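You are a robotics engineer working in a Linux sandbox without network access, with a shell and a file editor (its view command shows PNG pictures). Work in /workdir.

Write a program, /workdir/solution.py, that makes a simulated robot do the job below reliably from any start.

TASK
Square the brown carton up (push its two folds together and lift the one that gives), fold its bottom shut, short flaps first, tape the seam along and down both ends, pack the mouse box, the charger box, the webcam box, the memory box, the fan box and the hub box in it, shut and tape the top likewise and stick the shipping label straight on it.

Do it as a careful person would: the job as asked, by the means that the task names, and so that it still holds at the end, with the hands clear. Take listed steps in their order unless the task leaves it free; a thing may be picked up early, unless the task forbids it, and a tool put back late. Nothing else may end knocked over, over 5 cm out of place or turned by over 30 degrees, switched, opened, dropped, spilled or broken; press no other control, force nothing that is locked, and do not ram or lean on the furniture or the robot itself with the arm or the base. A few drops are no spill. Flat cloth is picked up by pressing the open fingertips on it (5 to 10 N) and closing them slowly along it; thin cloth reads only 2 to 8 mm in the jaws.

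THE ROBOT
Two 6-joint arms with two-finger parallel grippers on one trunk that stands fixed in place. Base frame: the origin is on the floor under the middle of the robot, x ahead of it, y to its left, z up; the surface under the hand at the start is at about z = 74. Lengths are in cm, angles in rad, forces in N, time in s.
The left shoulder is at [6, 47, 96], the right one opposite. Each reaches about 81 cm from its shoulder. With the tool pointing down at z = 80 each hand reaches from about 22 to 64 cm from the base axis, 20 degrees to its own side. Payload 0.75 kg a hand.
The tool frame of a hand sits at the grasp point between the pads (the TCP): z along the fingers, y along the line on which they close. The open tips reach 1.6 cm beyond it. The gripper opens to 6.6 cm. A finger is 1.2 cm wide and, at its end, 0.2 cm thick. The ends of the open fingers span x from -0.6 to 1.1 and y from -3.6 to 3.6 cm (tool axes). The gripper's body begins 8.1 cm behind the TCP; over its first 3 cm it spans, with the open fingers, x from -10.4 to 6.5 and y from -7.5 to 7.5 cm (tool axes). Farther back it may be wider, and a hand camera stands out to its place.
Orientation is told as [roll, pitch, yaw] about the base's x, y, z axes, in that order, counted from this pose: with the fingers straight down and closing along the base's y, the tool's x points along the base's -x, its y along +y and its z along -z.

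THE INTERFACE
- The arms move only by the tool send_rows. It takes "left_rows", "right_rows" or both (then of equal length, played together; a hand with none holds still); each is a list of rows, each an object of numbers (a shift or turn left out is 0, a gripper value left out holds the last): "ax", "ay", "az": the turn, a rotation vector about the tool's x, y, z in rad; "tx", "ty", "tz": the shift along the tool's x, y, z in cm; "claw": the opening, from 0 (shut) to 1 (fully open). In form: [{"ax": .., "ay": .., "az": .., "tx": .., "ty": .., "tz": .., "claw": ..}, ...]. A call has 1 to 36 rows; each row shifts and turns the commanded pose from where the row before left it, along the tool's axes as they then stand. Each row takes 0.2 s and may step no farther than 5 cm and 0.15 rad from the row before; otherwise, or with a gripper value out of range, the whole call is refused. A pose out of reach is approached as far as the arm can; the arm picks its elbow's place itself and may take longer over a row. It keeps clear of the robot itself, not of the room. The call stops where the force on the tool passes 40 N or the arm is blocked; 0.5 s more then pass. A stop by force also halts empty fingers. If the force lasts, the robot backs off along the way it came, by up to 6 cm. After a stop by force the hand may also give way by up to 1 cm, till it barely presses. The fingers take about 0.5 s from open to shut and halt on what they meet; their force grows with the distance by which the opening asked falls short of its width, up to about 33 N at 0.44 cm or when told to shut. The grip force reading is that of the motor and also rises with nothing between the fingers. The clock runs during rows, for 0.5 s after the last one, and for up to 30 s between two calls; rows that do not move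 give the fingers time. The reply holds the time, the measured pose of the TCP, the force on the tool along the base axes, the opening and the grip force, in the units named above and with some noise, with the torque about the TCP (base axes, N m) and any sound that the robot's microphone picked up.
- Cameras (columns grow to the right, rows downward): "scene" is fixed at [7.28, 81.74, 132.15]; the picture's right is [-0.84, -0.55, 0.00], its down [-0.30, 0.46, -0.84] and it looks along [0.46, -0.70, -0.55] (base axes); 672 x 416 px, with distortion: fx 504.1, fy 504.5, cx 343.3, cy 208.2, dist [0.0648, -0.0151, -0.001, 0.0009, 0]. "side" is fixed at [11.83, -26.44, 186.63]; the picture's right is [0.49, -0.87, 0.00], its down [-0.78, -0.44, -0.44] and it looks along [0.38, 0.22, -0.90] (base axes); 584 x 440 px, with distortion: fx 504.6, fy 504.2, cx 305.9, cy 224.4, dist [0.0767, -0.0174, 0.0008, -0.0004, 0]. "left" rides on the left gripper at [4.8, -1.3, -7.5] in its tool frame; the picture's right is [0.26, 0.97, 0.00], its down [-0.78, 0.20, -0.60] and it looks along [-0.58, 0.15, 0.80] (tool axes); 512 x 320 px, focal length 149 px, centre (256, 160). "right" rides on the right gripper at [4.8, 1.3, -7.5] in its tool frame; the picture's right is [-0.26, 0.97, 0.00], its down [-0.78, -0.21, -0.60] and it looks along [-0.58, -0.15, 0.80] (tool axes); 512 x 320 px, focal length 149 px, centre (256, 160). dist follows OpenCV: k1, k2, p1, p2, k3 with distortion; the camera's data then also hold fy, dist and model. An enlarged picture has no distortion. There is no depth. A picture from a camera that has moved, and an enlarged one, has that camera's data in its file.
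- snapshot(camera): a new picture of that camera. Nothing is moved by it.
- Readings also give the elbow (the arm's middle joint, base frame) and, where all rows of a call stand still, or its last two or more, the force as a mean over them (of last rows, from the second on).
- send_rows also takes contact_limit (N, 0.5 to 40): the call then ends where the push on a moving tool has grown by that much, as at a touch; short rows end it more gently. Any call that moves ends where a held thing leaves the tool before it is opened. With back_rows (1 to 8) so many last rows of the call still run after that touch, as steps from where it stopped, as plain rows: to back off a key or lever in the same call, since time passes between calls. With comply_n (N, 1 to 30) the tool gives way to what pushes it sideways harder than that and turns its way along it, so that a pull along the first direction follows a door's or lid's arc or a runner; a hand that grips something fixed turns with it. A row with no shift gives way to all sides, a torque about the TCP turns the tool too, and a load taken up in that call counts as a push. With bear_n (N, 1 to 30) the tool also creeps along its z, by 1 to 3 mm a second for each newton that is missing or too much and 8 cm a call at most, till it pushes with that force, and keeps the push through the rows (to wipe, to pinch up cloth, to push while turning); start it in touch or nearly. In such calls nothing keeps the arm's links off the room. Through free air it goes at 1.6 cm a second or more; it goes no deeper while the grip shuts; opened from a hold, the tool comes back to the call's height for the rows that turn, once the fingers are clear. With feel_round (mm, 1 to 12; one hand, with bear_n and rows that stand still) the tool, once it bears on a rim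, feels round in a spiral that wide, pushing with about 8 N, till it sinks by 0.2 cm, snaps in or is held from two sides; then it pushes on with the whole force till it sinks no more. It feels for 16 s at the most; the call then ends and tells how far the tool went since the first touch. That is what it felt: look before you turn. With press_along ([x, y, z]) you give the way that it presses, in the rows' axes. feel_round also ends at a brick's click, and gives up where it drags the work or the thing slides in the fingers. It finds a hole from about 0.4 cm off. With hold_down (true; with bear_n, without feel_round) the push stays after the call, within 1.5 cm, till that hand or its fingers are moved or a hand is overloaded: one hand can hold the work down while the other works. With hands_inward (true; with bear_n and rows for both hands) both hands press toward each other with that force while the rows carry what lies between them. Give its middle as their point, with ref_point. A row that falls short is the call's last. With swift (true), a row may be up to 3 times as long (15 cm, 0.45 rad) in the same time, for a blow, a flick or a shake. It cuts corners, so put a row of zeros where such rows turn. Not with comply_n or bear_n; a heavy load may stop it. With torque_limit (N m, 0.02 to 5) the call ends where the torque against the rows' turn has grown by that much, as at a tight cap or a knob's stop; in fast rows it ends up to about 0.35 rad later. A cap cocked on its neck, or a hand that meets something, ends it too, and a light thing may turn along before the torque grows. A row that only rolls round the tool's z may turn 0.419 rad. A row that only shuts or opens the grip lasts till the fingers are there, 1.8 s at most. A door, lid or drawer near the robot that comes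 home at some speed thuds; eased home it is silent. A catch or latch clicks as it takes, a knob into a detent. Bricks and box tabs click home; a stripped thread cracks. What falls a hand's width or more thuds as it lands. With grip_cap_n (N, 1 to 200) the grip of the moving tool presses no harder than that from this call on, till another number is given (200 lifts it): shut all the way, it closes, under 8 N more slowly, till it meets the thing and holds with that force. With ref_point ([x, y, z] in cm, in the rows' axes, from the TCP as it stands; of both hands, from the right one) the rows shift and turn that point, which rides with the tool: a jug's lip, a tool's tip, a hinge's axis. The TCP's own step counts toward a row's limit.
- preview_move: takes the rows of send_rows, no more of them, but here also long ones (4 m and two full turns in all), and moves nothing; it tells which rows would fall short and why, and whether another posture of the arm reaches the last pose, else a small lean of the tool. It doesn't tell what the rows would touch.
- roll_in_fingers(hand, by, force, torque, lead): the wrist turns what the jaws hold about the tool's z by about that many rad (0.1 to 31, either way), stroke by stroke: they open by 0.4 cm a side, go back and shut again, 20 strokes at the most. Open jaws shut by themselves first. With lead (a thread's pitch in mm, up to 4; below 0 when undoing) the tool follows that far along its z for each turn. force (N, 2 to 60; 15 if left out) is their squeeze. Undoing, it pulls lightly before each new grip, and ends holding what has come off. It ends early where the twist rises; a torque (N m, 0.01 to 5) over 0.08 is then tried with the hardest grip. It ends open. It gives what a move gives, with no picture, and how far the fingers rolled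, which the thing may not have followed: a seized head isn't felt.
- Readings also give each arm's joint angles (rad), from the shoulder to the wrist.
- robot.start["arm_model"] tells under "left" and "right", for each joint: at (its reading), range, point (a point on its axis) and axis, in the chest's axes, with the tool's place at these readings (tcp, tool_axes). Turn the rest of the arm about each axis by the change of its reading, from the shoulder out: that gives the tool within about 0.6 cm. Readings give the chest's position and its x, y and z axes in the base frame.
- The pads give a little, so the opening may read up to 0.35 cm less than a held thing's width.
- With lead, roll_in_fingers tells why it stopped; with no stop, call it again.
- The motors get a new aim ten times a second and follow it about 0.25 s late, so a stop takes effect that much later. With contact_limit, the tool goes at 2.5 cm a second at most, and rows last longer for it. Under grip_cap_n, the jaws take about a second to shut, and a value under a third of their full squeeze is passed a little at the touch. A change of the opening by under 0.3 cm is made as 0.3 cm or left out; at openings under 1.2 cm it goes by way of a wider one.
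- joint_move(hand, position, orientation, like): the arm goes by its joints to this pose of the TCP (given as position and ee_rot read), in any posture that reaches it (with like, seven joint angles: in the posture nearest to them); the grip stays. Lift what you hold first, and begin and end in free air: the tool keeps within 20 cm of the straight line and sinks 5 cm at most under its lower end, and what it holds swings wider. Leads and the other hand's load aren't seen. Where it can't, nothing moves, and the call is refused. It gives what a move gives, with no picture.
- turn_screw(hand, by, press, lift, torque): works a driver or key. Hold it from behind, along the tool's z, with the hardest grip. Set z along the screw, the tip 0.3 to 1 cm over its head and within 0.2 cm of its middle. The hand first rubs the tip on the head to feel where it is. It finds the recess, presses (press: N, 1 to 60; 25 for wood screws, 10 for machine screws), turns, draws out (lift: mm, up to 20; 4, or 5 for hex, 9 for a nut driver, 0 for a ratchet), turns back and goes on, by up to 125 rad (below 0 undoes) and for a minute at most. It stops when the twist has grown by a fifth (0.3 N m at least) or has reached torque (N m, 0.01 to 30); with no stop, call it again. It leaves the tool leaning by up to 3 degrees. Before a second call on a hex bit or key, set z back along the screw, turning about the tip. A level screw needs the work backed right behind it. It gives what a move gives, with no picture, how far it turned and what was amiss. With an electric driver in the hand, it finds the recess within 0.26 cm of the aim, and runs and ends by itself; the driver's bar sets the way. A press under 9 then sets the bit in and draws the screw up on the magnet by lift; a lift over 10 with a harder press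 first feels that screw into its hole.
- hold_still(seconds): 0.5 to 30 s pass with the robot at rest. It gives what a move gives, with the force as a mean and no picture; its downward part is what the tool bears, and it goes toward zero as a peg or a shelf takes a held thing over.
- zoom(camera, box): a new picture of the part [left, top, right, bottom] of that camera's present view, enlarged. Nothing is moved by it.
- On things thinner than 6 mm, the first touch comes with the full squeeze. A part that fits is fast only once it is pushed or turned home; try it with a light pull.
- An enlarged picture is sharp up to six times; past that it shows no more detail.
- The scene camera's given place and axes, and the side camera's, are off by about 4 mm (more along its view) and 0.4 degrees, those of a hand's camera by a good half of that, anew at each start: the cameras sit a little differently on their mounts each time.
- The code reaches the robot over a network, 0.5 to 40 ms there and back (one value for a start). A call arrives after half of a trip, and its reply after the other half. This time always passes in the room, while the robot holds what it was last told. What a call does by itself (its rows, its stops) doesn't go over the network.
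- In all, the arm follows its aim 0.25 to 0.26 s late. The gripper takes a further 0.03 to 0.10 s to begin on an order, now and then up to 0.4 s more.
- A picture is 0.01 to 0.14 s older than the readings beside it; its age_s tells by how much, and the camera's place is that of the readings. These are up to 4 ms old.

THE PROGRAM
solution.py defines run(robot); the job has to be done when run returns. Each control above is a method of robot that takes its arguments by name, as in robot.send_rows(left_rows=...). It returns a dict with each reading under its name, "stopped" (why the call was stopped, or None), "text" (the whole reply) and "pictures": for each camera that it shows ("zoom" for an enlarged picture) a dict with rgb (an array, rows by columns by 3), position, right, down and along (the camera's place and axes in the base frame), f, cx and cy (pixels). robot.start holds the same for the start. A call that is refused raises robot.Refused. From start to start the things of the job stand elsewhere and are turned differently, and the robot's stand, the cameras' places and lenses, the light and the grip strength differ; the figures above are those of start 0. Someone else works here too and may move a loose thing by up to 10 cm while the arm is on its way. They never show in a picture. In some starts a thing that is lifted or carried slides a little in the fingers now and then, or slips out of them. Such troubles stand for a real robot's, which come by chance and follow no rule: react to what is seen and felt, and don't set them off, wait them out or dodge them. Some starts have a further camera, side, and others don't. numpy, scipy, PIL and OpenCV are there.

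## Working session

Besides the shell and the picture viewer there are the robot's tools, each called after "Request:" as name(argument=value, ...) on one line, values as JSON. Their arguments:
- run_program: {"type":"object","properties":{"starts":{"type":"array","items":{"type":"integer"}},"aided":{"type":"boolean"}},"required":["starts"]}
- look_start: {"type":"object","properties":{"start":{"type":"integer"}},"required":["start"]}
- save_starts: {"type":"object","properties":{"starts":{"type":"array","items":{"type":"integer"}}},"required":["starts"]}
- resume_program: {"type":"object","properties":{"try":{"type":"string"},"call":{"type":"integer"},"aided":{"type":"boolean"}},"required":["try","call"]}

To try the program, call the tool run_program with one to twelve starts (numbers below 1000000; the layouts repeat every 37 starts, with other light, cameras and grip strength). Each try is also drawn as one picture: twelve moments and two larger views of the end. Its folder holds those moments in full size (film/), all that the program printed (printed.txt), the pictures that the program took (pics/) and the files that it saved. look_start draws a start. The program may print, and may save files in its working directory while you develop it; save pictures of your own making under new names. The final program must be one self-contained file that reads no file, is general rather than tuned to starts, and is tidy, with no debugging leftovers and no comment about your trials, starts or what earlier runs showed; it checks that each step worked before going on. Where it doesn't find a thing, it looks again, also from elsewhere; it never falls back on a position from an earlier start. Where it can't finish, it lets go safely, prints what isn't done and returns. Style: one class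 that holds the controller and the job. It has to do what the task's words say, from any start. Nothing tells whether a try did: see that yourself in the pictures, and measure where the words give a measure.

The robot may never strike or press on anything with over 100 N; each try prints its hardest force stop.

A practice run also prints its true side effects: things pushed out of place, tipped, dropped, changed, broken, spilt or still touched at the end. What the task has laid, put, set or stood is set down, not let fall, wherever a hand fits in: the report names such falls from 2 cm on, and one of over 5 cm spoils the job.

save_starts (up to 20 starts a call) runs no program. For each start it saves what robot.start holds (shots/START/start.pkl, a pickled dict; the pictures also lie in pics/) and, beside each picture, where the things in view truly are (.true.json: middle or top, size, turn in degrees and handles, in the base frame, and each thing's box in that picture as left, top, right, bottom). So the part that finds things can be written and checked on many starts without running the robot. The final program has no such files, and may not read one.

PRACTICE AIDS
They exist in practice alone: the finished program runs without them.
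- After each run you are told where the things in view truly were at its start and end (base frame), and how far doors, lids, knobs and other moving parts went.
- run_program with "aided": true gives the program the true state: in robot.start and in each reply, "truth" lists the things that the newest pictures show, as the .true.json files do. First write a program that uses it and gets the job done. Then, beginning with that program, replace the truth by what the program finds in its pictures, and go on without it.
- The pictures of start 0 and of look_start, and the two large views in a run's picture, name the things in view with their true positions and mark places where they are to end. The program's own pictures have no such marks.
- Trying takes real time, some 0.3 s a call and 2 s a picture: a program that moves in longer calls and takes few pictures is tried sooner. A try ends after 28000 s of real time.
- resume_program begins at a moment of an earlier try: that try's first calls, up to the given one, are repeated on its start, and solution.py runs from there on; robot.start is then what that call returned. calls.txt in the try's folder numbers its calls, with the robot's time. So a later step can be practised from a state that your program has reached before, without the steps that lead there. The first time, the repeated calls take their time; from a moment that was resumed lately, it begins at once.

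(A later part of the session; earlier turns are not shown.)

```bash
cd /workdir; sed -n 440,873p p/g_job.py
```

```text
        """Takes the carton between the fingertips of both hands and tips it a quarter turn toward the robot."""
        def both(*steps):
            return {hand: [clamping(side, *step) for step in steps] for hand, side in SIDE.items()}

        self.move(both((start, SQUARE, 2.5), (start, SQUARE, 1)))
        self.settle(*HANDS)
        self.move(both((start, SQUARE, -.6)), 3)
        self.move(both((at_height(start, height), SQUARE, -.6), (at_height(end, height), 0, -.6)), 8)
        self.move(both((end, 0, -.6)), 5)
        self.move(both((end, 0, 2)), 4)

    def turn_over(self):
        grip, crate = vec(2, 0, .7), at_height(self.packing_place, TABLE + REST_HEIGHT['crate'])
        steps = (grip + 10 * UP, SQUARE, 5), (grip, SQUARE, 0), (grip, 0, 0)
        runs = {hand: [clamping(side, *step) for step in steps] for hand, side in SIDE.items()}
        frame, self.carton_home = self.hover('carton', runs, 5.3), None
        halfway = at_height(crate - 2.5 * AHEAD, 87.2)
        self.clamp_and_turn(compose(frame, (grip, np.eye(3)))[0], halfway, 95)
        again = halfway + 3.9 * AHEAD
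        self.move({hand: [clamping(side, again + rise * UP, roll, 2.5) for roll, rise in ((0, 3), (SQUARE, 3))]
                   for hand, side in SIDE.items()})
        end = crate + vec(-2, 0, 3.3)
        self.clamp_and_turn(again, end, 92)
        self.move({hand: [clamping(side, end + 16 * UP, 0, 8)] for hand, side in SIDE.items()})
        self.things['carton'] = thing('crate', crate, 0, np.zeros(5))
        self.carton_home, self.tape_on_seam = self.things['carton'].pose, False
        self.find('carton', HANDS)

    def bend_flaps(self, pose_at, angles, seconds, leave):
        """Bends two opposite flaps of the open carton with both hands, and holds them till they have set."""
        runs = {hand: [shifted(pose_at(side, angles[0]), 7 * UP)] + [pose_at(side, angle) for angle in angles]
                for hand, side in SIDE.items()}
        frame = self.hover('carton', runs, 0)
        self.move({hand: run[1:2] for hand, run in runs.items()}, 12, frame)
        self.settle(*HANDS)
        self.move({hand: run[2:] for hand, run in runs.items()}, 6, frame)
        self.wait(seconds)
        self.move({hand: [pose_at(side, angle) for angle in leave] + [shifted(pose_at(side, leave[-1] * .75), 8 * UP)]
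                   for hand, side in SIDE.items()}, 8, frame)

    def spread_long_flaps(self):
        self.bend_flaps(inside_long_flap, np.linspace(15, -150, 12), 4, (-110, -85, -60))
        self.things['carton'].angles[3:] = -SQUARE
        if self.find('carton', HANDS, [3, 4]).angles[3:].max() > np.radians(-70):
            raise RuntimeError('a long flap does not stay out')

    def fold_top_short_flaps(self):
        for push in 150, 154:
            self.bend_flaps(at_short_middle, np.linspace(-15, push, 9), 18, (85, 60))
            self.things['carton'].angles[1:3] = np.radians(87)
            if self.find('carton', HANDS, [1, 2]).angles[1:3].min() > np.radians(82):
                return
        raise RuntimeError('a short flap does not stay down')

    def shove_to_tape_place(self):
        self.park(RIGHT)
        frame = self.hover('carton', {LEFT: [shifted(shoving(12), 12 * UP), shoving(12), shoving(-10)]}, FULL_OPENING)
        end = vec(frame[0][0], self.tape_place[1], frame[0][2]), np.eye(3)
        self.move({LEFT: [shoving(12), shoving(1)]}, 10, frame)
        self.settle(LEFT)
        self.move({LEFT: [compose(frame, shoving(0)), compose(end, shoving(0))]}, 4)
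        self.move({LEFT: [shoving(12), shifted(shoving(12), 12 * UP)]}, 10, end)
        self.things['carton'].pose, self.carton_home = end, (at_height(self.tape_place, end[0][2]), end[1])
        self.find('carton', [LEFT])

    # ------------------------------------------------------------ tape and label

    def hanging_place(self):
        return compose((self.tape_place + vec(0, -20, 93), np.eye(3)), rolling(9, 0, 10))

    def rearing_way(self, homes, order):
        """The way of the held gun up from its place (order 1) or down to it (-1).

        It is the one that has most room and does not overtax the shoulder, at the first place that has any.
        """
        others, at_handle = np.vstack([PLATFORM, self.solids('gun')]), inverse(self.arm[RIGHT].grasp)
        points = np.vstack([lattice(shape('gun', ())[0], 3), hand_points(at_handle, 2)])

        def way_along(home, swing, length, angle):
            """From that swing on, it swings no more than the wrist needs."""
            way, pull = [home], -length * mix(AHEAD, ACROSS, angle)
            for share, rise in (.2, 0), (.4, 0), (.6, 0), (.8, 0), (1, 0), (1, 4), (1, 9):
                for swing in np.arange(swing, 2, .1):
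                    pose = compose(home, reared(share * pull + rise * UP, 1.1 * share + .015 * rise, swing))
                    if backward(RIGHT, compose(pose, at_handle), self.error[RIGHT], margin=.1) is not None:
                        break
                way.append(pose)
            return way + [self.hanging_place()]

        def merit(way):
            tools = [compose(pose, at_handle) for pose in way]
            if not self.track(RIGHT, filled(tools[::order]), self.arm[RIGHT].wish):
                return -99
            levers = [norm((np.array([place - WRIST_TO_TOOL * axes[:, 2], place]) - SHOULDER[RIGHT])[:, :2])
                      for place, axes in tools]
            room = min(gap_between(place + points @ axes.T, others) for place, axes in filled(way)[2:])
            return min(room, 2) - .3 * max(0, np.max(np.dot(levers, (1.53, .85))) - 125)

        for home in homes:
            pulls = itertools.product((0, -.15, -.3), (14, 18, 22, 26, 30), (0, .15, -.15, .3, .45))
            way = max((way_along(home, *pull) for pull in pulls), key=merit)
            if merit(way) > -99:
                return way[::order]
        raise RuntimeError('there is no way for the tape gun')

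    def grip_gun(self, load):
        left_at = self.things['gun'].pose
        frame = self.close_in(RIGHT, 'gun', AT_HANDLE, 4.6, 5)
        if norm(frame[0] - left_at[0]) > 2.5:
            self.gun_home = frame
        self.move({RIGHT: [AT_HANDLE]}, 6, frame)
        self.settle(RIGHT, within=.3)
        self.grip(RIGHT, 0)
        self.handle_width = self.width(RIGHT)
        if abs(self.handle_width - 2.1) > .3:
            raise RuntimeError('the tape gun is not in the fingers')
        self.hold(RIGHT, 'gun', load)

    def let_go_of_gun(self, pose):
        self.release(RIGHT, 4.6)
        self.things['gun'].pose = pose
        self.move({RIGHT: [shifted(self.aim(RIGHT), 12 * UP)]})
        self.find('gun', [RIGHT])

    def slide_gun_home(self):
        for _ in range(3):
            if apart(self.things['gun'].pose, self.gun_home) < 1:
                return
            self.grip_gun(0)
            self.move_gun([self.gun_home], 4)
            self.let_go_of_gun(self.gun_home)
        if apart(self.things['gun'].pose, self.gun_home) > 2:
            raise RuntimeError('the tape gun does not come to its place')

    def take_gun(self):
        """Takes the gun by its handle and rears it up, so that it hangs from the fingers."""
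        self.grip_gun(4.4)
        self.move_gun(self.rearing_way([self.things['gun'].pose], 1)[1:], 8)

    def move_gun(self, poses, speed, frame=(np.zeros(3), np.eye(3))):
        self.move({RIGHT: [self.holding(RIGHT, pose) for pose in poses]}, speed, frame)

    def gauge_gun(self, side=-1):
        """Looks how the gun sits.

        It has twisted away from the end that it last pressed on, by as much as the jaws have opened.
        """
        arm = self.arm[RIGHT]
        twist = np.interp(self.width(RIGHT) - self.handle_width, (0, .23, .45, .7, 1.1),
                          np.radians((0, 10, 17, 24, 32)))
        arm.grasp = compose((0 * UP, turn(UP * (-side * twist - heading(-arm.grasp[1][:, 0])))), arm.grasp)
        self.things['gun'].pose = compose(self.at(RIGHT), arm.grasp)
        self.gauge(RIGHT, vec(1, .15, .5, .04, .12, .04))

    def put_gun_back(self):
        """Lays the gun down at its place, or a little short of that if it has slid too far in the fingers."""
        self.move_gun([self.hanging_place()], 10)
        self.gauge_gun()
        way = self.rearing_way([compose(self.gun_home, (-short * AHEAD, np.eye(3))) for short in (0, 2, 4)], -1)
        self.move_gun(way, 8)
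        self.let_go_of_gun(way[-1])

    def roll(self, speed, *steps):
        """Moves the hanging gun along the seam, as little askew as the wrist allows."""
        frame = self.things['carton'].pose
        for skew in np.arange(.05, .5, .02):
            tools = [self.holding(RIGHT, compose(frame, rolling(*step, skew))) for step in steps]
            to_spare = skew > .18 or backward(RIGHT, tools[-1], self.error[RIGHT], margin=.13) is not None
            if to_spare and self.track(RIGHT, filled([self.aim(RIGHT)] + tools)[1:], self.arm[RIGHT].wish):
                break
        self.move({RIGHT: tools}, speed)

    def roller_height(self):
        return compose(self.things['gun'].pose, (ROLLER, np.eye(3)))[0][2] - self.things['carton'].pose[0][2] - LID

    def feel_roller(self):
        """While the roller bears on the lid, learns how far the gun has slid through the fingers."""
        arm = self.arm[RIGHT]
        arm.grasp = compose(arm.grasp, ((self.roller_height() - 1.2) * AHEAD, np.eye(3)))

    def tape_end(self, side, tilt, torque):
        """Rolls the tape up the far end (side 1) or down the near one.

        A straight grip gives way before the roller presses enough, so the hand turns on till the handle jams in it.
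        """
        heights = [-4.6, -1.25] if side > 0 else [-1.25, -4.85]
        self.roll(6, (13.3 * side, -3.3 - .8 * side, tilt))
        self.settle(RIGHT, within=.35)
        free, inward = self.aim(RIGHT), -side * self.things['carton'].pose[1][:, 0]
        rest, twist = self.reading['right_torque'][1], 0
        self.move({RIGHT: [shifted(free, 1.4 * inward)]}, 5)
        for _ in range(3):
            rise = (self.aim(RIGHT)[0] - free[0]) * UP
            while (lacking := torque - side * (rest - self.reading['right_torque'][1])) > .06:
                twist += np.clip(.2 * lacking, .035, .15)
                if twist > .65:
                    raise RuntimeError('the roller finds no hold on the end of the carton')
                pressed = shifted(free, rise + (1.4 + twist) * inward)
                self.move({RIGHT: [compose(pressed, (0 * UP, turn(UP * side * twist)))]}, 5)
            self.gauge_gun(side)
            for height in heights:
                way = height - self.roller_height()
                self.move({RIGHT: [shifted(self.aim(RIGHT), (way + np.clip(way, -.2, .2)) * UP)]}, 1.2)
            if len(re.findall(r'\brip\b', self.reading['text'])) >= 2:
                break
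            heights, torque = [height + .2 * np.sign(height + 2.5) for height in heights], torque + .1
        self.move({RIGHT: [lifted(free, self.aim(RIGHT)[0][2] + 2.5 - side)]}, 6)
        self.gauge_gun(side)

    def check_tape(self):
        """Makes sure that the seam and both ends are more orange than the card beside them.

        The tape glares in some views, so the best view of each place counts.
        """
        frame, solids = self.things['carton'].pose, self.solids()
        path = [((side * 11.4, 0, LID - down), side * AHEAD) for side in (1, -1) for down in (1.2, 2.7, 4.3)]
        path += [((along, 0, LID + .1), UP) for along in np.linspace(-9, 9, 11)]
        middles, normals = np.transpose(path, (1, 0, 2)) @ frame[1].T
        points = frame[0] + middles[:, None] + np.outer((-1.2, 1.2, -5, 5), frame[1][:, 1])
        self.park(LEFT)
        far, near = ([(side * out, across, LID + rise) for out in (23, 19) for across in (-8, -12, -16)
                      for rise in (4, 8, 12, 16)]
                     for side in (1, -1))
        above = [(along, across, LID + rise) for rise in (16, 20) for across in (-13, -9) for along in (0, -5)]
        views = [view for eyes, point, radius in ((far, points[1], 8), (above, points[11], 13), (near, points[4], 8))
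                 for view in self.peer(RIGHT, frame[0] + np.dot(eyes, frame[1].T), point.mean(0), radius)]
        self.park(RIGHT)
        excess = np.full(len(path), -9.)
        for view in views + self.look(frame[0] + LID * UP, 14):
            seen = in_sight(view, (points + .3 * normals[:, None]).reshape(-1, 3), solids).reshape(-1, 4)
            seen &= (unit(view.pose[0] - points) * normals[:, None]).sum(2) > .2
            saturation = np.ma.array(sample(balanced(view)[1], project(view, points)), mask=~seen)
            excess = np.maximum(excess, (saturation[:, :2].mean(1) - saturation[:, 2:].mean(1)).filled(-9))
        far_end, near_end, seam = excess[1:3].max(), excess[4:6].max(), np.median(excess[6:])
        if min(excess[excess > -9].min(initial=1), far_end, near_end, seam) < .05:
            raise RuntimeError('the tape does not run all along the seam and down both ends')

    def tape_seam(self):
        """Runs the tape up the far end, along the seam and down the near end."""
        self.close_long_flaps()
        self.take_gun()
        self.roll(10, (13.3, 3, 10))
        self.gauge_gun()
        frame = self.find('carton').pose
        self.tape_end(1, 8, 1.1)
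        self.roll(5, (13, 3, 10), (10, 3, 10))
        self.roll(2.5, (10, -.3, 10))
        self.feel_roller()
        self.roll(3, (10, -.6, 10), (5, -.6, 10))
        self.tape_on_seam = True
        self.move({LEFT: [leaning(1, vec(-2, across, LID + rise))
                          for across, rise in ((-1.3, 1.5), (5.5, 1.5), (5.5, -2))]}, 7, frame)
        self.roll(4, (-10.7, -.6, 10))
        self.feel_roller()
        self.roll(3, (-11, 1.5, 10), (-14, 1.5, 15))
        self.roll(8, (-14, .5, 35))
        self.tape_end(-1, 60, .87)
        self.roll(6, (-16, -2, 40), (-17, 9, 20))
        self.move({LEFT: [leaning(1, vec(-2, 16, LID + 8))]}, 15, frame)
        self.move_gun([shifted(rolling(-8, 12, -40), -16 * ACROSS)], 15, frame)
        self.put_gun_back()
        self.slide_gun_home()
        self.find('carton')
        self.check_tape()

    def peel_label(self):
        """Takes the label by its free end, with the hand swung so that it can go on to the carton."""
        feeder = self.things['feeder'].pose
        onward = compose(inverse(feeder), self.things['carton'].pose)

        def way(swing):
            laying = [compose(onward, at_label(point, swing)) for point in LAYING]
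            return [at_label(point, swing) for point in PEELING] + laying

        def merit(swing):
            """The hand needs room, and its wrist should not have to straighten."""
            run = [compose(feeder, pose) for pose in way(swing)]
            joints = self.posture(RIGHT, run)
            if joints is None:
                return -9
            bend = np.abs(self.track(RIGHT, filled(run), joints))[:, 4].min()
            room = gap_between(hand_points(run[1], 3), np.vstack([PLATFORM, self.solids('feeder')]))
            return min(1.5, room) + min(1, 4 * bend)

        self.park(LEFT)
        self.swing = max((-.5, .5, -.25, .25, -.75, .75, 0), key=merit)
        peel = way(self.swing)[:len(PEELING)]
        feeder = self.hover('feeder', {RIGHT: way(self.swing)}, 3)
        self.move({RIGHT: peel[1:2]}, 10, feeder)
        self.settle(RIGHT)
        self.move({RIGHT: peel[2:3]}, 5, feeder)
        self.settle(RIGHT, within=.15)
        self.grip(RIGHT, 0)
        self.move({RIGHT: peel[3:]}, 3, feeder)
        left_behind = self.spot('feeder', self.things['feeder'], self.look(feeder[0], 12))
        if left_behind and left_behind.colour > .45:
            raise RuntimeError('the label is still on its feeder')

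    def lay_label(self):
        """Lays the label beside the tape from its far edge on; the left hand holds it while the right one lets go."""
        frame = self.find('carton').pose
        lay = [at_label(point, self.swing) for point in LAYING]
        hold = [leaning(1, LABEL_EDGE + vec(-2.5, 1, rise), .7) for rise in (7, 2, -.8)]
        direct = filled([self.aim(RIGHT)] + [compose(frame, pose) for pose in lay])
        if not self.track(RIGHT, direct, self.arm[RIGHT].wish):
            self.approach(RIGHT, lay, frame)
        self.move({RIGHT: lay[:2]}, 10, frame)
        self.settle(RIGHT, within=.15)
        self.move({RIGHT: lay[2:]}, 3, frame)
        self.approach(LEFT, hold, frame, 0)
        self.move({LEFT: hold[1:]}, 5, frame)
        self.grip(RIGHT, 1.3)
        self.move({RIGHT: [shifted(lay[-1], way) for way in (vec(-3, 0, .3), vec(-5, 0, 8))]}, 4, frame)
        self.move({LEFT: hold[:1]}, 8, frame)
        self.park(LEFT)

    def press_label(self):
        dabs = [fingertips(LABEL_EDGE + vec(along, 0, rise), mix(-UP, AHEAD, .5), -AHEAD)
                for along in np.linspace(-.7, -10.7, 9) for rise in (1, -.5, 1)]
        frame = self.hover('carton', {RIGHT: [shifted(dabs[0], 4 * UP)] + dabs}, 4)
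        self.move({RIGHT: dabs[:1]}, 8, frame)
        self.move({RIGHT: dabs[1:]}, 3, frame)
        self.move({RIGHT: [shifted(dabs[-1], 6 * UP)]}, 8, frame)
        self.park(RIGHT)
        place, axes = compose(self.find('carton').pose, (LABEL_EDGE - LABEL[0] / 2 * AHEAD, np.eye(3)))
        label = self.spot('label', thing('label', place, axes=axes), self.look(place, 11))
        if not label or norm(turn_of(label.pose[1] @ axes.T)) > .15:
            raise RuntimeError('the label does not lie straight on the carton')

    # ------------------------------------------------------------ the whole job

    def steps(self):
        return [('find the things', self.survey),
                ('make room', self.make_room),
                ('square the carton up', self.square_up),
                ('stand it up', self.stand_up),
                ('fold the short bottom flaps', self.fold_bottom_short_flaps),
                ('shut and tape the bottom', self.tape_seam),
                ('turn the carton over', self.turn_over),
                ('spread its long flaps', self.spread_long_flaps),
                *((f'pack the {name} box', functools.partial(self.pack, name)) for name in PACKING),
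                ('fold the short top flaps', self.fold_top_short_flaps),
                ('push the carton to the tape gun', self.shove_to_tape_place),
                ('shut and tape the top', self.tape_seam),
                ('peel the label off', self.peel_label),
                ('lay it on the carton', self.lay_label),
                ('press it down', self.press_label),
                ('take the hands away', functools.partial(self.park, *HANDS))]

    def back_off(self, hand):
        """Stops pressing on what the hand may touch, and draws it back: along its fingers if it can, then upward."""
        if norm(self.lag(hand)) > .6:
            self.move({hand: [shifted(self.aim(hand), min(2 * norm(self.lag(hand)), 4) * unit(self.lag(hand)))]}, 6)
        for rise in 0, 4:
            pose = self.aim(hand)
            for way in rise * UP - 5 * pose[1][:, 2], 3 * UP - 3 * pose[1][:, 2], 5 * UP:
                if self.track(hand, straight(pose, shifted(pose, way), 4), self.arm[hand].wish):
                    self.move({hand: [shifted(pose, way)]}, 6)
                    break

    def free_hand(self, hand):
        """Puts down what the hand holds, or looks where it has fallen, and draws the hand back."""
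        name, width = self.arm[hand].held, self.width(hand)
        if name == 'gun' and width > 1.5:
            self.back_off(hand)
            return self.put_gun_back()
        if name in BOXES and width > 1.5:
            self.back_off(hand)
            return self.set_box_down(hand)
        if name == 'carton' and width > .1:
            lowest = corners(solids_of(self.things[name]))[..., 2].min()
            self.move({hand: [shifted(self.aim(hand), (TABLE - lowest) * UP)]}, 4)
        if name or width > .1:
            self.release(hand, min(FULL_OPENING, width + 1.5))
        self.back_off(hand)
        if name not in (None, 'carton'):
            self.find_fallen(name, hand)

    def fetch_carton(self):
        """Slides a carton that has been pushed aside back to its place, if one of its flaps can be taken."""
        carton, home = self.things['carton'], self.carton_home
        others = np.vstack([TABLE_TOP, PLATFORM, self.solids('carton')])
        for lean, index, hand, flip in itertools.product((0, .45, -.45, .85, -.85), range(1, 5), HANDS, (1, -1)):
            clear, grasp = (round_flap(index, carton.angles, lean, flip, back) for back in (6, 0))
            run = [clear, grasp] + [compose(inverse(carton.pose), compose(home, pose)) for pose in (grasp, clear)]
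            poses = [compose(carton.pose, pose) for pose in run]
            points = np.array([hand_points(pose, 3) for pose in poses])
            room = min(gap_between(np.vstack(points), others), gap_between(np.vstack(points[:2]), solids_of(carton)))
            if room > .6 and self.posture(hand, poses) is not None:
                frame = self.hover('carton', {hand: run}, 3)
                self.move({hand: [grasp]}, 4, frame)
                self.grip_flap(hand)
                self.move({hand: [self.holding(hand, home)]}, 4)
                self.let_go_of_flap(hand)
                self.find('carton', [hand], [index])
                return self.park(hand)

    def recover(self):
        """Takes the hands away and looks at the carton anew; long flaps that are not taped have sprung up."""
        for hand in LEFT, RIGHT:
            self.free_hand(hand)
        self.park(*HANDS)
        if 'carton' not in self.things:
            return
        carton = self.things['carton']
        if not self.tape_on_seam:
            carton.angles[3:] = np.minimum(carton.angles[3:], .7)
        loose = [0] if carton.kind == 'lying' else () if self.tape_on_seam else range(1, 5)
        place, axes = self.find('carton', loose=loose).pose
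        if self.carton_home and (norm(place - self.carton_home[0]) > 2.5 or abs(heading(axes[:, 0])) > .09):
            self.fetch_carton()
        for name in [name for name, item in self.things.items() if upset(item) and not self.in_carton(name)]:
            self.lay_flat(name)

    def attempt(self, *actions):
        """Whether the actions went through."""
        try:
            for action in actions:
                action()
        except Exception as trouble:
            print('Trouble:', trouble)
            return False
        return True

    def work(self):
        steps = self.steps()
        for done, (_, step) in enumerate(steps):
            if not self.attempt(step) and not any(self.attempt(self.recover, step) for _ in range(RETRIES)):
                self.attempt(self.recover)
                return print('Not done:', '; '.join(title for title, _ in steps[done:]))


def run(robot):
    Packer(robot).work()
```

```bash
cd /workdir; cat p/c_see.py
```

```text
# ---------------------------------------------------------------- seeing

def view_of(camera, picture, joints, hidden):
    """A picture without distortion, with the solids that may hide things in it."""
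    u, _, vt = np.linalg.svd(np.column_stack([picture['right'], picture['down'], picture['along']]))
    return SimpleNamespace(camera=camera, joints=joints, rgb=picture['rgb'], told=(vec(*picture['position']), u @ vt),
                           focal=picture['f'], middle=vec(picture['cx'], picture['cy']), hidden=hidden, pose=None,
                           size=vec(*picture['rgb'].shape[1::-1]), shades=np.log(picture['rgb'].astype('f4') + 30))


def camera_pose(view, error):
    """Where the camera truly stood, given the error of its arm or of its mount."""
    if view.joints is None:
        return view.told[0] + error[:3], turn(error[3:]) @ view.told[1]
    place, axes = compose(inverse(forward(view.camera, view.joints)[0]), view.told)
    return compose(forward(view.camera, view.joints, error)[0], (place + error[12:15], turn(error[15:]) @ axes))


def project(view, points):
    local = (points - view.pose[0]) @ view.pose[1]
    return local[..., :2] / np.maximum(local[..., 2:], 1e-3) * view.focal + view.middle


def within(view, pixels):
    return ((pixels > 1) & (pixels < view.size - 2)).all(-1)


def in_sight(view, points, solids=NOTHING):
    return within(view, project(view, points)) & ~crossed(view.pose[0], points, np.vstack([view.hidden, solids]))


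def sample(image, pixels, outside=0):
    flat = pixels.reshape(-1, pixels.shape[-2], 2).clip(-999, 9999).astype('f4')
    values = cv2.remap(image, flat, None, cv2.INTER_LINEAR, borderValue=outside)
    return values.reshape(pixels.shape[:-1] + image.shape[2:])


def shadow(view, solids):
    """The pixels that the solids cover."""
    mask = np.zeros(view.rgb.shape[:2], 'u1')
    for ends in corners(solids[distances(view.pose[0][None], solids)[:, 0] > .5]):
        points = np.linspace(*ends[BOX_EDGES.T], 12).reshape(-1, 3)
        points = points[(points - view.pose[0]) @ view.pose[1][:, 2] > 1]
        if len(points) > 2:
            cv2.fillConvexPoly(mask, cv2.convexHull(project(view, points).astype('i4')), 1)
    return mask > 0


def between(values, low, high, soft):
    return np.clip(np.minimum(values - low, high - values) / soft + .5, 0, 1)


# Ranges of hue, saturation and brightness, in a picture that is balanced so that the table looks like WOOD.
WOOD = vec(.5, .41, .325)
ANY_HUE = -99, 299
COLOURS = {'hub': [(ANY_HUE, (-1, .5), (-1, .21)), (ANY_HUE, (-1, .17), (0, .45))],
           'white': [(ANY_HUE, (-1, .19), (.42, 9))],
           'fan': [((-30, 14), (.3, 2), (.2, 9))], 'memory': [((80, 175), (.16, 2), (.1, 9))],
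           'webcam': [((40, 70), (.5, 2), (.3, 9))], 'mouse': [((190, 255), (.2, 2), (.15, 9))],
           'card': [((32, 62), (.22, .62), (.2, 9)), ((32, 100), (.12, .62), (.6, 9))],
           'gun': [((-30, 14), (.35, 2), (.2, 9)), ((10, 44), (.56, 2), (.2, 9))]}
COLOUR_OF = {'charger': 'white', 'feeder': 'white', 'label': 'white', 'lying': 'card', 'tube': 'card', 'crate': 'card'}


def table_colours(view, solids):
    """The colours of the wooden table where the view shows it."""
    points = grid(vec(50, -4, TABLE), 17, 52, 1.5).reshape(-1, 3)
    return sample(view.rgb, project(view, points)[None])[0][in_sight(view, points, solids)]


def wood_in(view, solids, usual):
    """The colour of the wood in this view; the usual one if it shows little of the table."""
    return np.median(np.vstack([table_colours(view, solids)] + [usual] * 20), 0)


def balanced(view):
    """The picture's hue, saturation and brightness."""
    smooth = cv2.GaussianBlur(view.rgb.astype('f4'), (0, 0), 1.2)
    hsv = cv2.cvtColor(smooth * (WOOD / view.wood).astype('f4'), cv2.COLOR_RGB2HSV)
    return wrap(hsv[..., 0] - 90, 360) + 90, hsv[..., 1], hsv[..., 2]


def likeness(channels, colour):
    return np.max([np.prod([between(c, *r, soft) for c, r, soft in zip(channels, ranges, (4, .1, .1))], 0)
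                   for ranges in COLOURS[colour]], 0).astype('f4')


def evidence(view, item, others):
    """For each pixel: from -1 to 1, whether it has the thing's colour, and whether it is in sight."""
    channels, sight = balanced(view), ~shadow(view, view.hidden)
    eye, points = view.pose[0], lattice(solids_of(item), 4)
    like = likeness(channels, COLOUR_OF.get(item.kind, item.kind)) * sight
    if item.kind in BOXES:
        sticker = np.ones((int(2.6 * view.focal / norm(item.pose[0] - eye)) + 1,) * 2, 'u1')
        enclosed = cv2.morphologyEx(like, cv2.MORPH_CLOSE, sticker)
        like = np.maximum(like, np.minimum(likeness(channels, 'white'), enclosed))
    in_line, in_front = (crossings(eye, points, others, reach).any(1) for reach in (9, 1 - 1 / norm(points - eye)))
    covered = shadow(view, others[in_front | ~in_line])
    return np.dstack([np.where(covered, -.5, 2 * like - 1) * sight, sight]).astype('f4')


def grid(middle, half_x, half_y, step):
    x, y = (np.arange(-(half // step), half // step + 1) * step for half in (half_x, half_y))
    return middle + np.dstack(np.meshgrid(x, y)) @ np.eye(3)[:2]


def spots(item, views, images, half_x, half_y):
    """The places round the thing's own where there is a patch of its colour and size."""
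    painted = placed(shape(item.kind, item.angles)[2], item.pose)
    ends = corners(painted).reshape(-1, 3)
    middle, size = ends.mean(0), np.sqrt(np.ptp(ends[:, :2], axis=0).prod()) / 2.5
    points = grid(middle, half_x + size, half_y + size, 1.)
    samples = [sample(image, project(view, points)) for view, image in zip(views, images)]
    colour, sight = np.sum(samples, 0).transpose(2, 0, 1)
    colour = (colour - .3) / (sight + .3)
    patch = cv2.morphologyEx(colour, cv2.MORPH_TOPHAT, np.ones((int(2.2 * size) * 2 + 1,) * 2, 'u1'))
    patch = cv2.GaussianBlur(patch, (0, 0), size * .7)
    peaks = np.flatnonzero((patch == cv2.dilate(patch, np.ones((7, 7), 'u1'))) & (patch > .2 * patch.max()))
    return item.pose[0] - middle + points.reshape(-1, 3)[peaks[np.argsort(-patch.flat[peaks])[:16]]]


def search(item, views, images, radius, turns):
    """The thing, shifted and turned on the level to where its outline best fits its colour."""
    _, edges, painted = shape(item.kind, item.angles)
    edges = edges[::max(1, len(edges) // 120)]
    shifts = grid(0 * UP, radius, radius, max(.5, radius / 8)).reshape(-1, 3)
    score, seen = np.zeros((2, len(turns), len(shifts)))
    for view, image in zip(views, images):
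        for i, angle in enumerate(turns):
            pose = item.pose[0], turn(UP * angle) @ item.pose[1]
            ends = edges @ pose[1].T + pose[0]
            aside = max(.55, radius / 8) * unit(np.cross(ends[:, 1] - ends[:, 0], ends[:, 0] - view.pose[0]))
            points = np.vstack([ends.mean(1) + aside, ends.mean(1) - aside])
            inside = crossed(view.pose[0], points, placed(painted, pose), 9)
            rim = np.tile(inside[:len(ends)] != inside[len(ends):], 2)
            if rim.any():
                values = sample(image, project(view, points[rim] + shifts[:, None]))
                score[i] += values[..., 0] @ (2. * inside[rim] - 1) / rim.sum()
                seen[i] += values[..., 1].mean(1)
    score /= seen + .3
    i, j = np.unravel_index(score.argmax(), score.shape)
    return thing(item.kind, item.pose[0] + shifts[j], 0, item.angles, turn(UP * turns[i]) @ item.pose[1]), score[i, j]


def world_edges(item):
    return shape(item.kind, item.angles)[1] @ item.pose[1].T + item.pose[0]


def edge_marks(view, ends, solids, reach):
    """Across each edge that is in sight: where, in cm from it, the picture has edges, and how clear they are."""
    eye = view.pose[0]
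    probes = np.linspace(ends[:, 0], ends[:, 1], 7, axis=1)[:, 1:-1]
    pixels = project(view, probes)
    scale = view.focal / np.maximum((ends.mean(1) - eye) @ view.pose[1][:, 2], 1)
    along = (pixels[:, -1] - pixels[:, 0])
    index = np.flatnonzero(within(view, pixels).all(1) & (norm(along) > np.maximum(2.5, .3 * scale)))
    points = probes[index, ::2].reshape(-1, 3)
    covered = crossed(eye, points, grown(solids, -np.minimum(.04, solids[:, 1] / 2)), 1 - .1 / norm(points - eye))
    index = index[~(covered | crossed(eye, points, view.hidden)).reshape(-1, 3).any(1)]
    if not len(index):
        return None
    normal, scale = unit(along[index]) @ [[0, 1], [-1, 0]], scale[index]
    step = np.maximum(reach / 14, .6 / scale)
    offsets = np.arange(-16, 17) * step[:, None]
    grid = pixels[index, :, None] + (normal * scale[:, None])[:, None, None] * offsets[:, None, :, None]
    profile = sample(view.shades, grid.clip(0, view.size - 1)).mean(1)
    contrast = norm(profile[:, 2:] - profile[:, :-2])
    before, peak, after = contrast[:, :-2], contrast[:, 1:-1], contrast[:, 2:]
    fine = .5 * (after - before) / np.maximum(2 * peak - before - after, 1e-6)
    clear = ((peak > before) & (peak >= after)) * peak ** 2 / (peak ** 2 + .07 ** 2)
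    return SimpleNamespace(view=view, index=index, pixels=project(view, ends[index].mean(1)),
                           normal=normal / scale[:, None],
                           offsets=offsets[:, 2:-2] + fine.clip(-.5, .5) * step[:, None], clear=clear,
                           noise=np.hypot(.07, .5 / scale))


def edge_shifts(marks, ends):
    return np.concatenate([((project(m.view, ends[m.index].mean(1)) - m.pixels) * m.normal).sum(1) for m in marks])


def fit(item, views, others, freedom, reaches=(1., .5)):
    """The thing, moved within its freedom till its edges lie on those of the pictures.

    Its quality is the share of the edges in sight that were found.
    """
    free = np.flatnonzero(freedom)
    basis = np.diag(freedom)[free]
    moved, best = np.zeros(len(free)), item
    for reach in reaches:
        ends, solids = world_edges(best), np.vstack([solids_of(best), others])
        marks = [m for m in (edge_marks(view, ends, solids, reach) for view in views) if m]
        if not marks:
            return SimpleNamespace(**{**vars(item), 'quality': 0., 'marks': []})
        slopes = np.column_stack([edge_shifts(marks, world_edges(nudged(item, moved @ basis + 1e-3 * b))) / 1e-3
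                                  for b in basis])
        offsets, clear, noise = (np.concatenate([getattr(m, key) for m in marks])
                                 for key in ('offsets', 'clear', 'noise'))
        step = np.zeros(len(free))
        for width in np.r_[np.geomspace(reach / 2.5, .04, 8), .04, .04]:
            spread = np.hypot(width, noise)
            chance = clear * np.exp(-.5 * ((offsets - (slopes @ step)[:, None]) / spread[:, None]) ** 2)
            total = chance.sum(1)
            target, weight = (chance * offsets).sum(1) / (total + 1e-9), total / (total + .15) / spread ** 2
            normal = slopes.T @ (slopes * weight[:, None]) + np.eye(len(free))
            step = np.linalg.solve(normal, slopes.T @ (weight * target) - moved)
        moved += step
        best = nudged(item, moved @ basis)
    best.quality = np.sum(np.minimum(total / .6, 1) / noise) / max(np.sum(1 / noise), 70)
    best.marks = marks, target, weight
    return best


ON_TABLE = vec(2, 2, 0, 0, 0, .3)
ALL_ROUND = np.radians(np.arange(-180, 180, 12))
HALF_ROUND = np.radians(np.arange(-90, 90, 12))


def polished(match, views, others, freedom):
    """The best of the fits that begin a little off this one."""
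    sizes = np.r_[[.8] * 3, [.09] * 3, [.2] * len(match.angles)]
    hops = [hop * times for hop in np.diag(sizes)[freedom > .05 * sizes]
            for times in ((1, -1, 2, -2) if hop[6:].any() else (1, -1))]
    for _ in range(3):
        if match.quality > .94:
            break
        other = max((fit(nudged(match, hop), views, others, freedom) for hop in hops), key=lambda other: other.quality)
        if other.quality < match.quality + .02:
            break
        match = other
    return match


def best_match(item, views, others, freedom, half=None):
    """The thing as the pictures show it, near its own place or, with a half size, in a field round that."""
    images = [evidence(view, item, others) for view in views]
    radius, little = 2.5 if item.kind in BOXES else 4, np.radians(np.arange(-16, 17, 4))

    def rated(match):
        match.colour = search(match, views, images, 0, [0])[1]
        match.rating = match.quality + match.colour / 2
        return match.rating + .06 * (half is None and norm(match.pose[0] - item.pose[0]) < .7)

    def guesses():
        if half is None:
            yield from (item, search(item, views, images, radius, little)[0])
        for place in () if half is None else spots(item, views, images, *half):
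            near = [i for i, view in enumerate(views) if within(view, project(view, place))] or [0]
            some = [views[i] for i in near], [images[i] for i in near]
            guess = thing(item.kind, place, 0, item.angles, item.pose[1])
            guess = search(guess, *some, 2 * radius, ALL_ROUND if item.kind == 'gun' else HALF_ROUND)[0]
            yield search(guess, *some, radius, little)[0]

    matches = []
    for count, guess in enumerate(guesses(), 1):
        matches = sorted(matches + [fit(guess, views, others, freedom)], key=rated)[-1:]
        if count >= 3 and matches[0].rating > 1.1:
            break
    return max(matches + [polished(match, views, others, freedom) for match in matches], key=rated, default=None)


# ---------------------------------------------------------------- calibration

CALIBRATION_POSTURES = np.array([PARK, (-.18, .11, 2.12, 1.65, 1.09, 1.41), (1.04, .9, .57, -.32, 2.02, .35),
                                 (.92, -.7, 2.8, -1.78, .63, -.44), (1.11, .8, .62, -.9, 1.55, -2.23),
                                 (.08, .31, 1.61, .48, 1.46, -1.15), (1.38, .47, 1.72, 1.66, -1.16, 1.22)])
ARM_SPREAD = np.r_[np.radians([1, 1, 1, 4, 3, 4]), .5, .5, .2, np.radians([.4] * 3), [.2] * 3, np.radians([.23] * 3)]
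MOUNT_SPREAD = np.r_[[.4] * 3, np.radians([.4] * 3)]
SLOPE = mix(UP, AHEAD, np.radians(30))
FEATURE_PLANES = ((vec(70, 35, TABLE) + 36 * SLOPE, -SLOPE, (70, 38), 9), (vec(75, 60, 76), -AHEAD, (120, 55), 7))


def features(view, corner, down, size, scale):
    """Features of the picture as it falls on a plane: their places on it, rays, descriptors and sizes."""
    plane = np.array([-ACROSS, down]) / scale
    pixels = project(view, corner + np.dstack(np.meshgrid(*(np.arange(n * scale) for n in size))) @ plane)
    image = sample(cv2.cvtColor(view.rgb, cv2.COLOR_RGB2GRAY), pixels)
    sift = cv2.SIFT_create(1500, contrastThreshold=.02, enable_precise_upscale=True)
    mask = cv2.erode(within(view, pixels).astype('u1'), np.ones((9, 9), 'u1'))
    points = list({point.pt: point for point in sift.detect(image, mask)}.values())
    if len(points) < 6:
        return None
    for point in points:
        point.angle = 0
    points, descriptors = sift.compute(image, points)
    places = corner + np.array([point.pt for point in points]) @ plane
    return (places, unit((places - view.pose[0]) @ view.pose[1]),
            np.sqrt(descriptors / descriptors.sum(1, keepdims=True)), np.log([point.size for point in points]))


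def matched_rays(views):
    """Rays of two views that meet the same feature: rows of both views' numbers and both rays."""
    rows = []
    for plane in FEATURE_PLANES:
        found = [(i, f) for i, f in enumerate(features(view, *plane) for view in views) if f]
        for (i, a), (j, b) in itertools.combinations(found, 2):
            cost = 2 - 2 * a[2] @ b[2].T
            cost[(norm(a[0][:, None] - b[0]) > 10) | (np.abs(a[3][:, None] - b[3]) > .5)] = 9
            partner, two = cost.argmin(1), np.partition(cost, 1, axis=1)[:, :2]
            good = (cost.argmin(0)[partner] == np.arange(len(cost))) & (two[:, 0] < .6 * np.minimum(two[:, 1], .5))
            if good.sum() >= 6:
                rows.append(np.c_[np.tile([i, j], (good.sum(), 1)), a[1][good], b[1][partner[good]]])
    return np.vstack(rows) if rows else np.zeros((0, 8))


def ray_misses(views, rays):
    """The angle by which the rays of each pair pass each other."""
    eyes, axes = (np.array(part) for part in zip(*(view.pose for view in views)))
    i, j = rays[:, :2].astype(int).T
    first, second = np.einsum('nij,nj->ni', axes[i], rays[:, 2:5]), np.einsum('nij,nj->ni', axes[j], rays[:, 5:])
    a, b = np.cross(eyes[j] - eyes[i], first), np.cross(eyes[j] - eyes[i], second)
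    return (a * second).sum(1) / (np.hypot(norm(a), norm(b)) + 1e-3)


def adjust(views, errors, rays, widths, fitted=()):
    """The errors of arms and mounts that make the rays meet and the edges of things on the table fit."""
    spread = {c: ARM_SPREAD if c in HANDS else MOUNT_SPREAD for c in errors}
    bounds = np.cumsum([len(s) for s in spread.values()])
    state = np.concatenate([errors[c] / spread[c] for c in errors] + [np.zeros(3 * len(fitted))])
    edge_weight = [item.marks[2] / 2 for item in fitted]

    def misses(state):
        *parts, moves = np.split(state, bounds)
        errors.update({c: part * spread[c] for c, part in zip(errors, parts)})
        for view in views:
            view.pose = camera_pose(view, errors[view.camera])
        out = [ray_misses(views, rays)]
        for item, (x, y, yaw) in zip(fitted, moves.reshape(-1, 3)):
            ends = world_edges(nudged(item, np.r_[x, y, 0, 0, 0, yaw / 5, 0 * item.angles]))
            out.append(edge_shifts(item.marks[0], ends) - item.marks[1])
        return np.concatenate(out)

    for width in widths:
        miss = misses(state)
        slopes = np.column_stack([(misses(state + 1e-4 * e) - miss) / 1e-4 for e in np.eye(len(state))])
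        step = 0 * state
        for _ in range(5):
            rest = (miss + slopes @ step)[:len(rays)]
            weight = np.concatenate([1 / (1 + (rest / width) ** 2) ** 2 / (2 * width) ** 2] + edge_weight)
            step = -np.linalg.solve(slopes.T @ (slopes * weight[:, None]) + np.eye(len(state)),
                                    slopes.T @ (weight * miss) + state)
        state = state + step
    return (np.abs(misses(state)[:len(rays)]) < .004).sum()
```

View /workdir/runs/108_start231/f0560_charger.jpg

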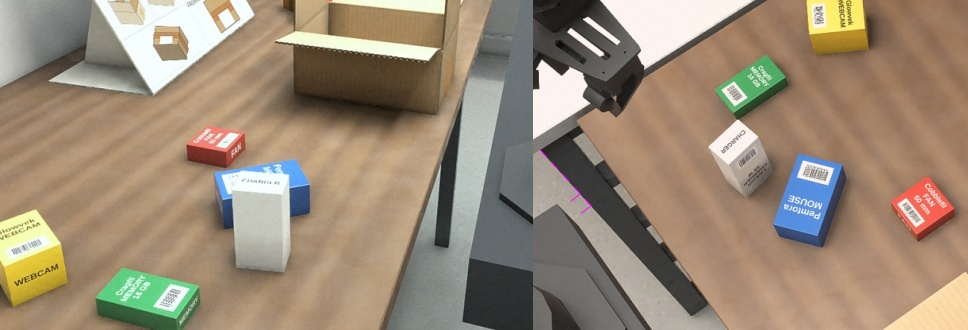

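```bash
cd /workdir; cat p/b_things.py; grep -n "TABLE_TOP" p/*.py
```

```text
# ---------------------------------------------------------------- the things
# A thing has a kind, a pose and, if it is the carton, the angles of its shear and of its upper
# flaps (far, near, left, right: 0 is upright, a quarter turn is shut).

BOXES = {'hub': vec(7.4, 3.6, 2.4), 'fan': vec(5.5, 5.5, 2.4), 'memory': vec(8, 4.2, 2),
         'webcam': vec(7, 5, 4.6), 'mouse': vec(9.6, 5.6, 3.8), 'charger': vec(9, 4.8, 3.4)}
HALF_LENGTH, HALF_WIDTH, CARD, FLAP = 11., 8., .3, 8.1
SHORT_HINGE, LONG_HINGE, LID = 4.7, 5.1, 5.35
SQUARE = np.pi / 2
LABEL = vec(11.4, 7.6, .02)
ROLL, ROLLER = vec(3.6, .85, 0), vec(14.15, -5.05, 0)
REST_HEIGHT = {'lying': 0., 'tube': 13.1, 'crate': 5.2, 'gun': 2.9, 'feeder': 7.5}


def thing(kind, place, yaw=0., angles=(), axes=None):
    return SimpleNamespace(kind=kind, pose=(vec(*place), turn(UP * yaw) if axes is None else axes), angles=vec(*angles))


def carton_solids(angles, lower):
    """Walls and flaps round the carton's middle: x along the long walls, z along the tube."""
    across = mix(ACROSS, AHEAD, angles[0])
    walls = ((HALF_LENGTH * AHEAD, across, HALF_WIDTH, SHORT_HINGE),
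             (-HALF_LENGTH * AHEAD, -across, HALF_WIDTH, SHORT_HINGE),
             (HALF_WIDTH * across, -AHEAD, HALF_LENGTH, LONG_HINGE),
             (-HALF_WIDTH * across, AHEAD, HALF_LENGTH, LONG_HINGE))
    solids = []
    for (middle, along, half, hinge), upper in zip(walls, angles[1:]):
        out = np.cross(along, UP)
        solids.append(block((0, -half, -hinge), (CARD, half, hinge), (middle, axes_from(UP, out))))
        for up, angle in ((UP, upper), (-UP, lower)):
            pose = middle + CARD / 2 * out + hinge * up, axes_from(mix(up, -out, angle), mix(out, up, angle))
            solids.append(block((-CARD / 2, .2 - half, 0), (CARD / 2, half - .2, FLAP), pose))
    return np.array(solids)


def lying_middle(shear):
    """The pose of the tube in the axes of the wall that it lies on."""
    return HALF_WIDTH * mix(UP, AHEAD, shear) + (CARD + .05) * UP, turn(AHEAD * SQUARE)


def drum(middle, radius, half):
    return [block((-.96 * radius, -.27 * radius, -half), (.96 * radius, .27 * radius, half), (middle, turn(UP * angle)))
            for angle in np.arange(6) * np.pi / 6]


def shape(kind, angles):
    """A thing's solids and edges in its own axes, and those of the solids that have its colour."""
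    if kind == 'gun':
        handle = np.array([block((-15.3, -2.65, -1.55), (-2.6, -.75, 1.55))])
        painted = np.vstack([handle, drum(ROLL, 5.4, 2.4)])
        rings = (ROLL + 2.4 * UP, 5.4), (ROLL - 2.4 * UP, 5.4), (ROLL + 2.45 * UP, 3.8), (ROLLER + 2.7 * UP, 1.1, 8)
        edges = np.vstack([box_edges(handle)] + [ring_edges(*ring) for ring in rings])
        return np.vstack([painted, drum(ROLLER, 1.2, 2.7)[::2]]), edges, painted
    if kind == 'feeder':
        solids = np.array([block(-LABEL / 2, LABEL / 2), block((-2.4, -5.95, -7.5), (8.4, 5.95, -.2))])
        return solids, box_edges(solids), solids[:1]
    if kind == 'label':
        solids = np.array([block(-LABEL / 2, LABEL / 2)])
    elif kind in BOXES:
        solids = np.array([block(-BOXES[kind] / 2, BOXES[kind] / 2)])
    else:
        solids = carton_solids(angles, SQUARE if kind == 'crate' else 0)
    if kind == 'lying':
        solids = placed(solids, lying_middle(angles[0]))
    return solids, box_edges(solids, 2.5 if len(solids) == 1 else 4), solids


def solids_of(item):
    return placed(shape(item.kind, item.angles)[0], item.pose)


def falls(item):
    """The ways in which a thing may have come to lie: level at several heights, a box also on edge or aslant."""
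    kind, place = item.kind, item.pose[0]
    rest = TABLE + (BOXES[kind][2] / 2 if kind in BOXES else REST_HEIGHT[kind])
    ways = [thing(kind, at_height(place, rest + rise), heading(item.pose[1][:, 0])) for rise in (0, .9, 3.2, 4.5)]
    for angle, axis in itertools.product((SQUARE, .5, -.5), (AHEAD, ACROSS) if kind in BOXES else ()):
        axes = turn(angle * axis)
        ways.append(thing(kind, at_height(place, TABLE + BOXES[kind] @ np.abs(axes[2]) / 2), axes=axes))
    return ways


def upset(item):
    """Whether it is a box that does not lie flat."""
    return item.kind in BOXES and abs(item.pose[1][2, 2]) < .985


def nudged(item, by):
    """The thing shifted and turned along its own axes, with its angles changed."""
    place, axes = compose(item.pose, (by[:3], turn(by[3:6])))
    return thing(item.kind, place, angles=item.angles + by[6:], axes=axes)


p/e_arms.py:3:TABLE_TOP = np.array([block((10, -90, 70), (110, 90, TABLE))])
p/e_arms.py:220:        return np.vstack([TABLE_TOP, BACKDROP, PLATFORM, self.arm_solids(other), self.solids(self.arm[hand].held)])
p/g_job.py:821:        others = np.vstack([TABLE_TOP, PLATFORM, self.solids('carton')])
```

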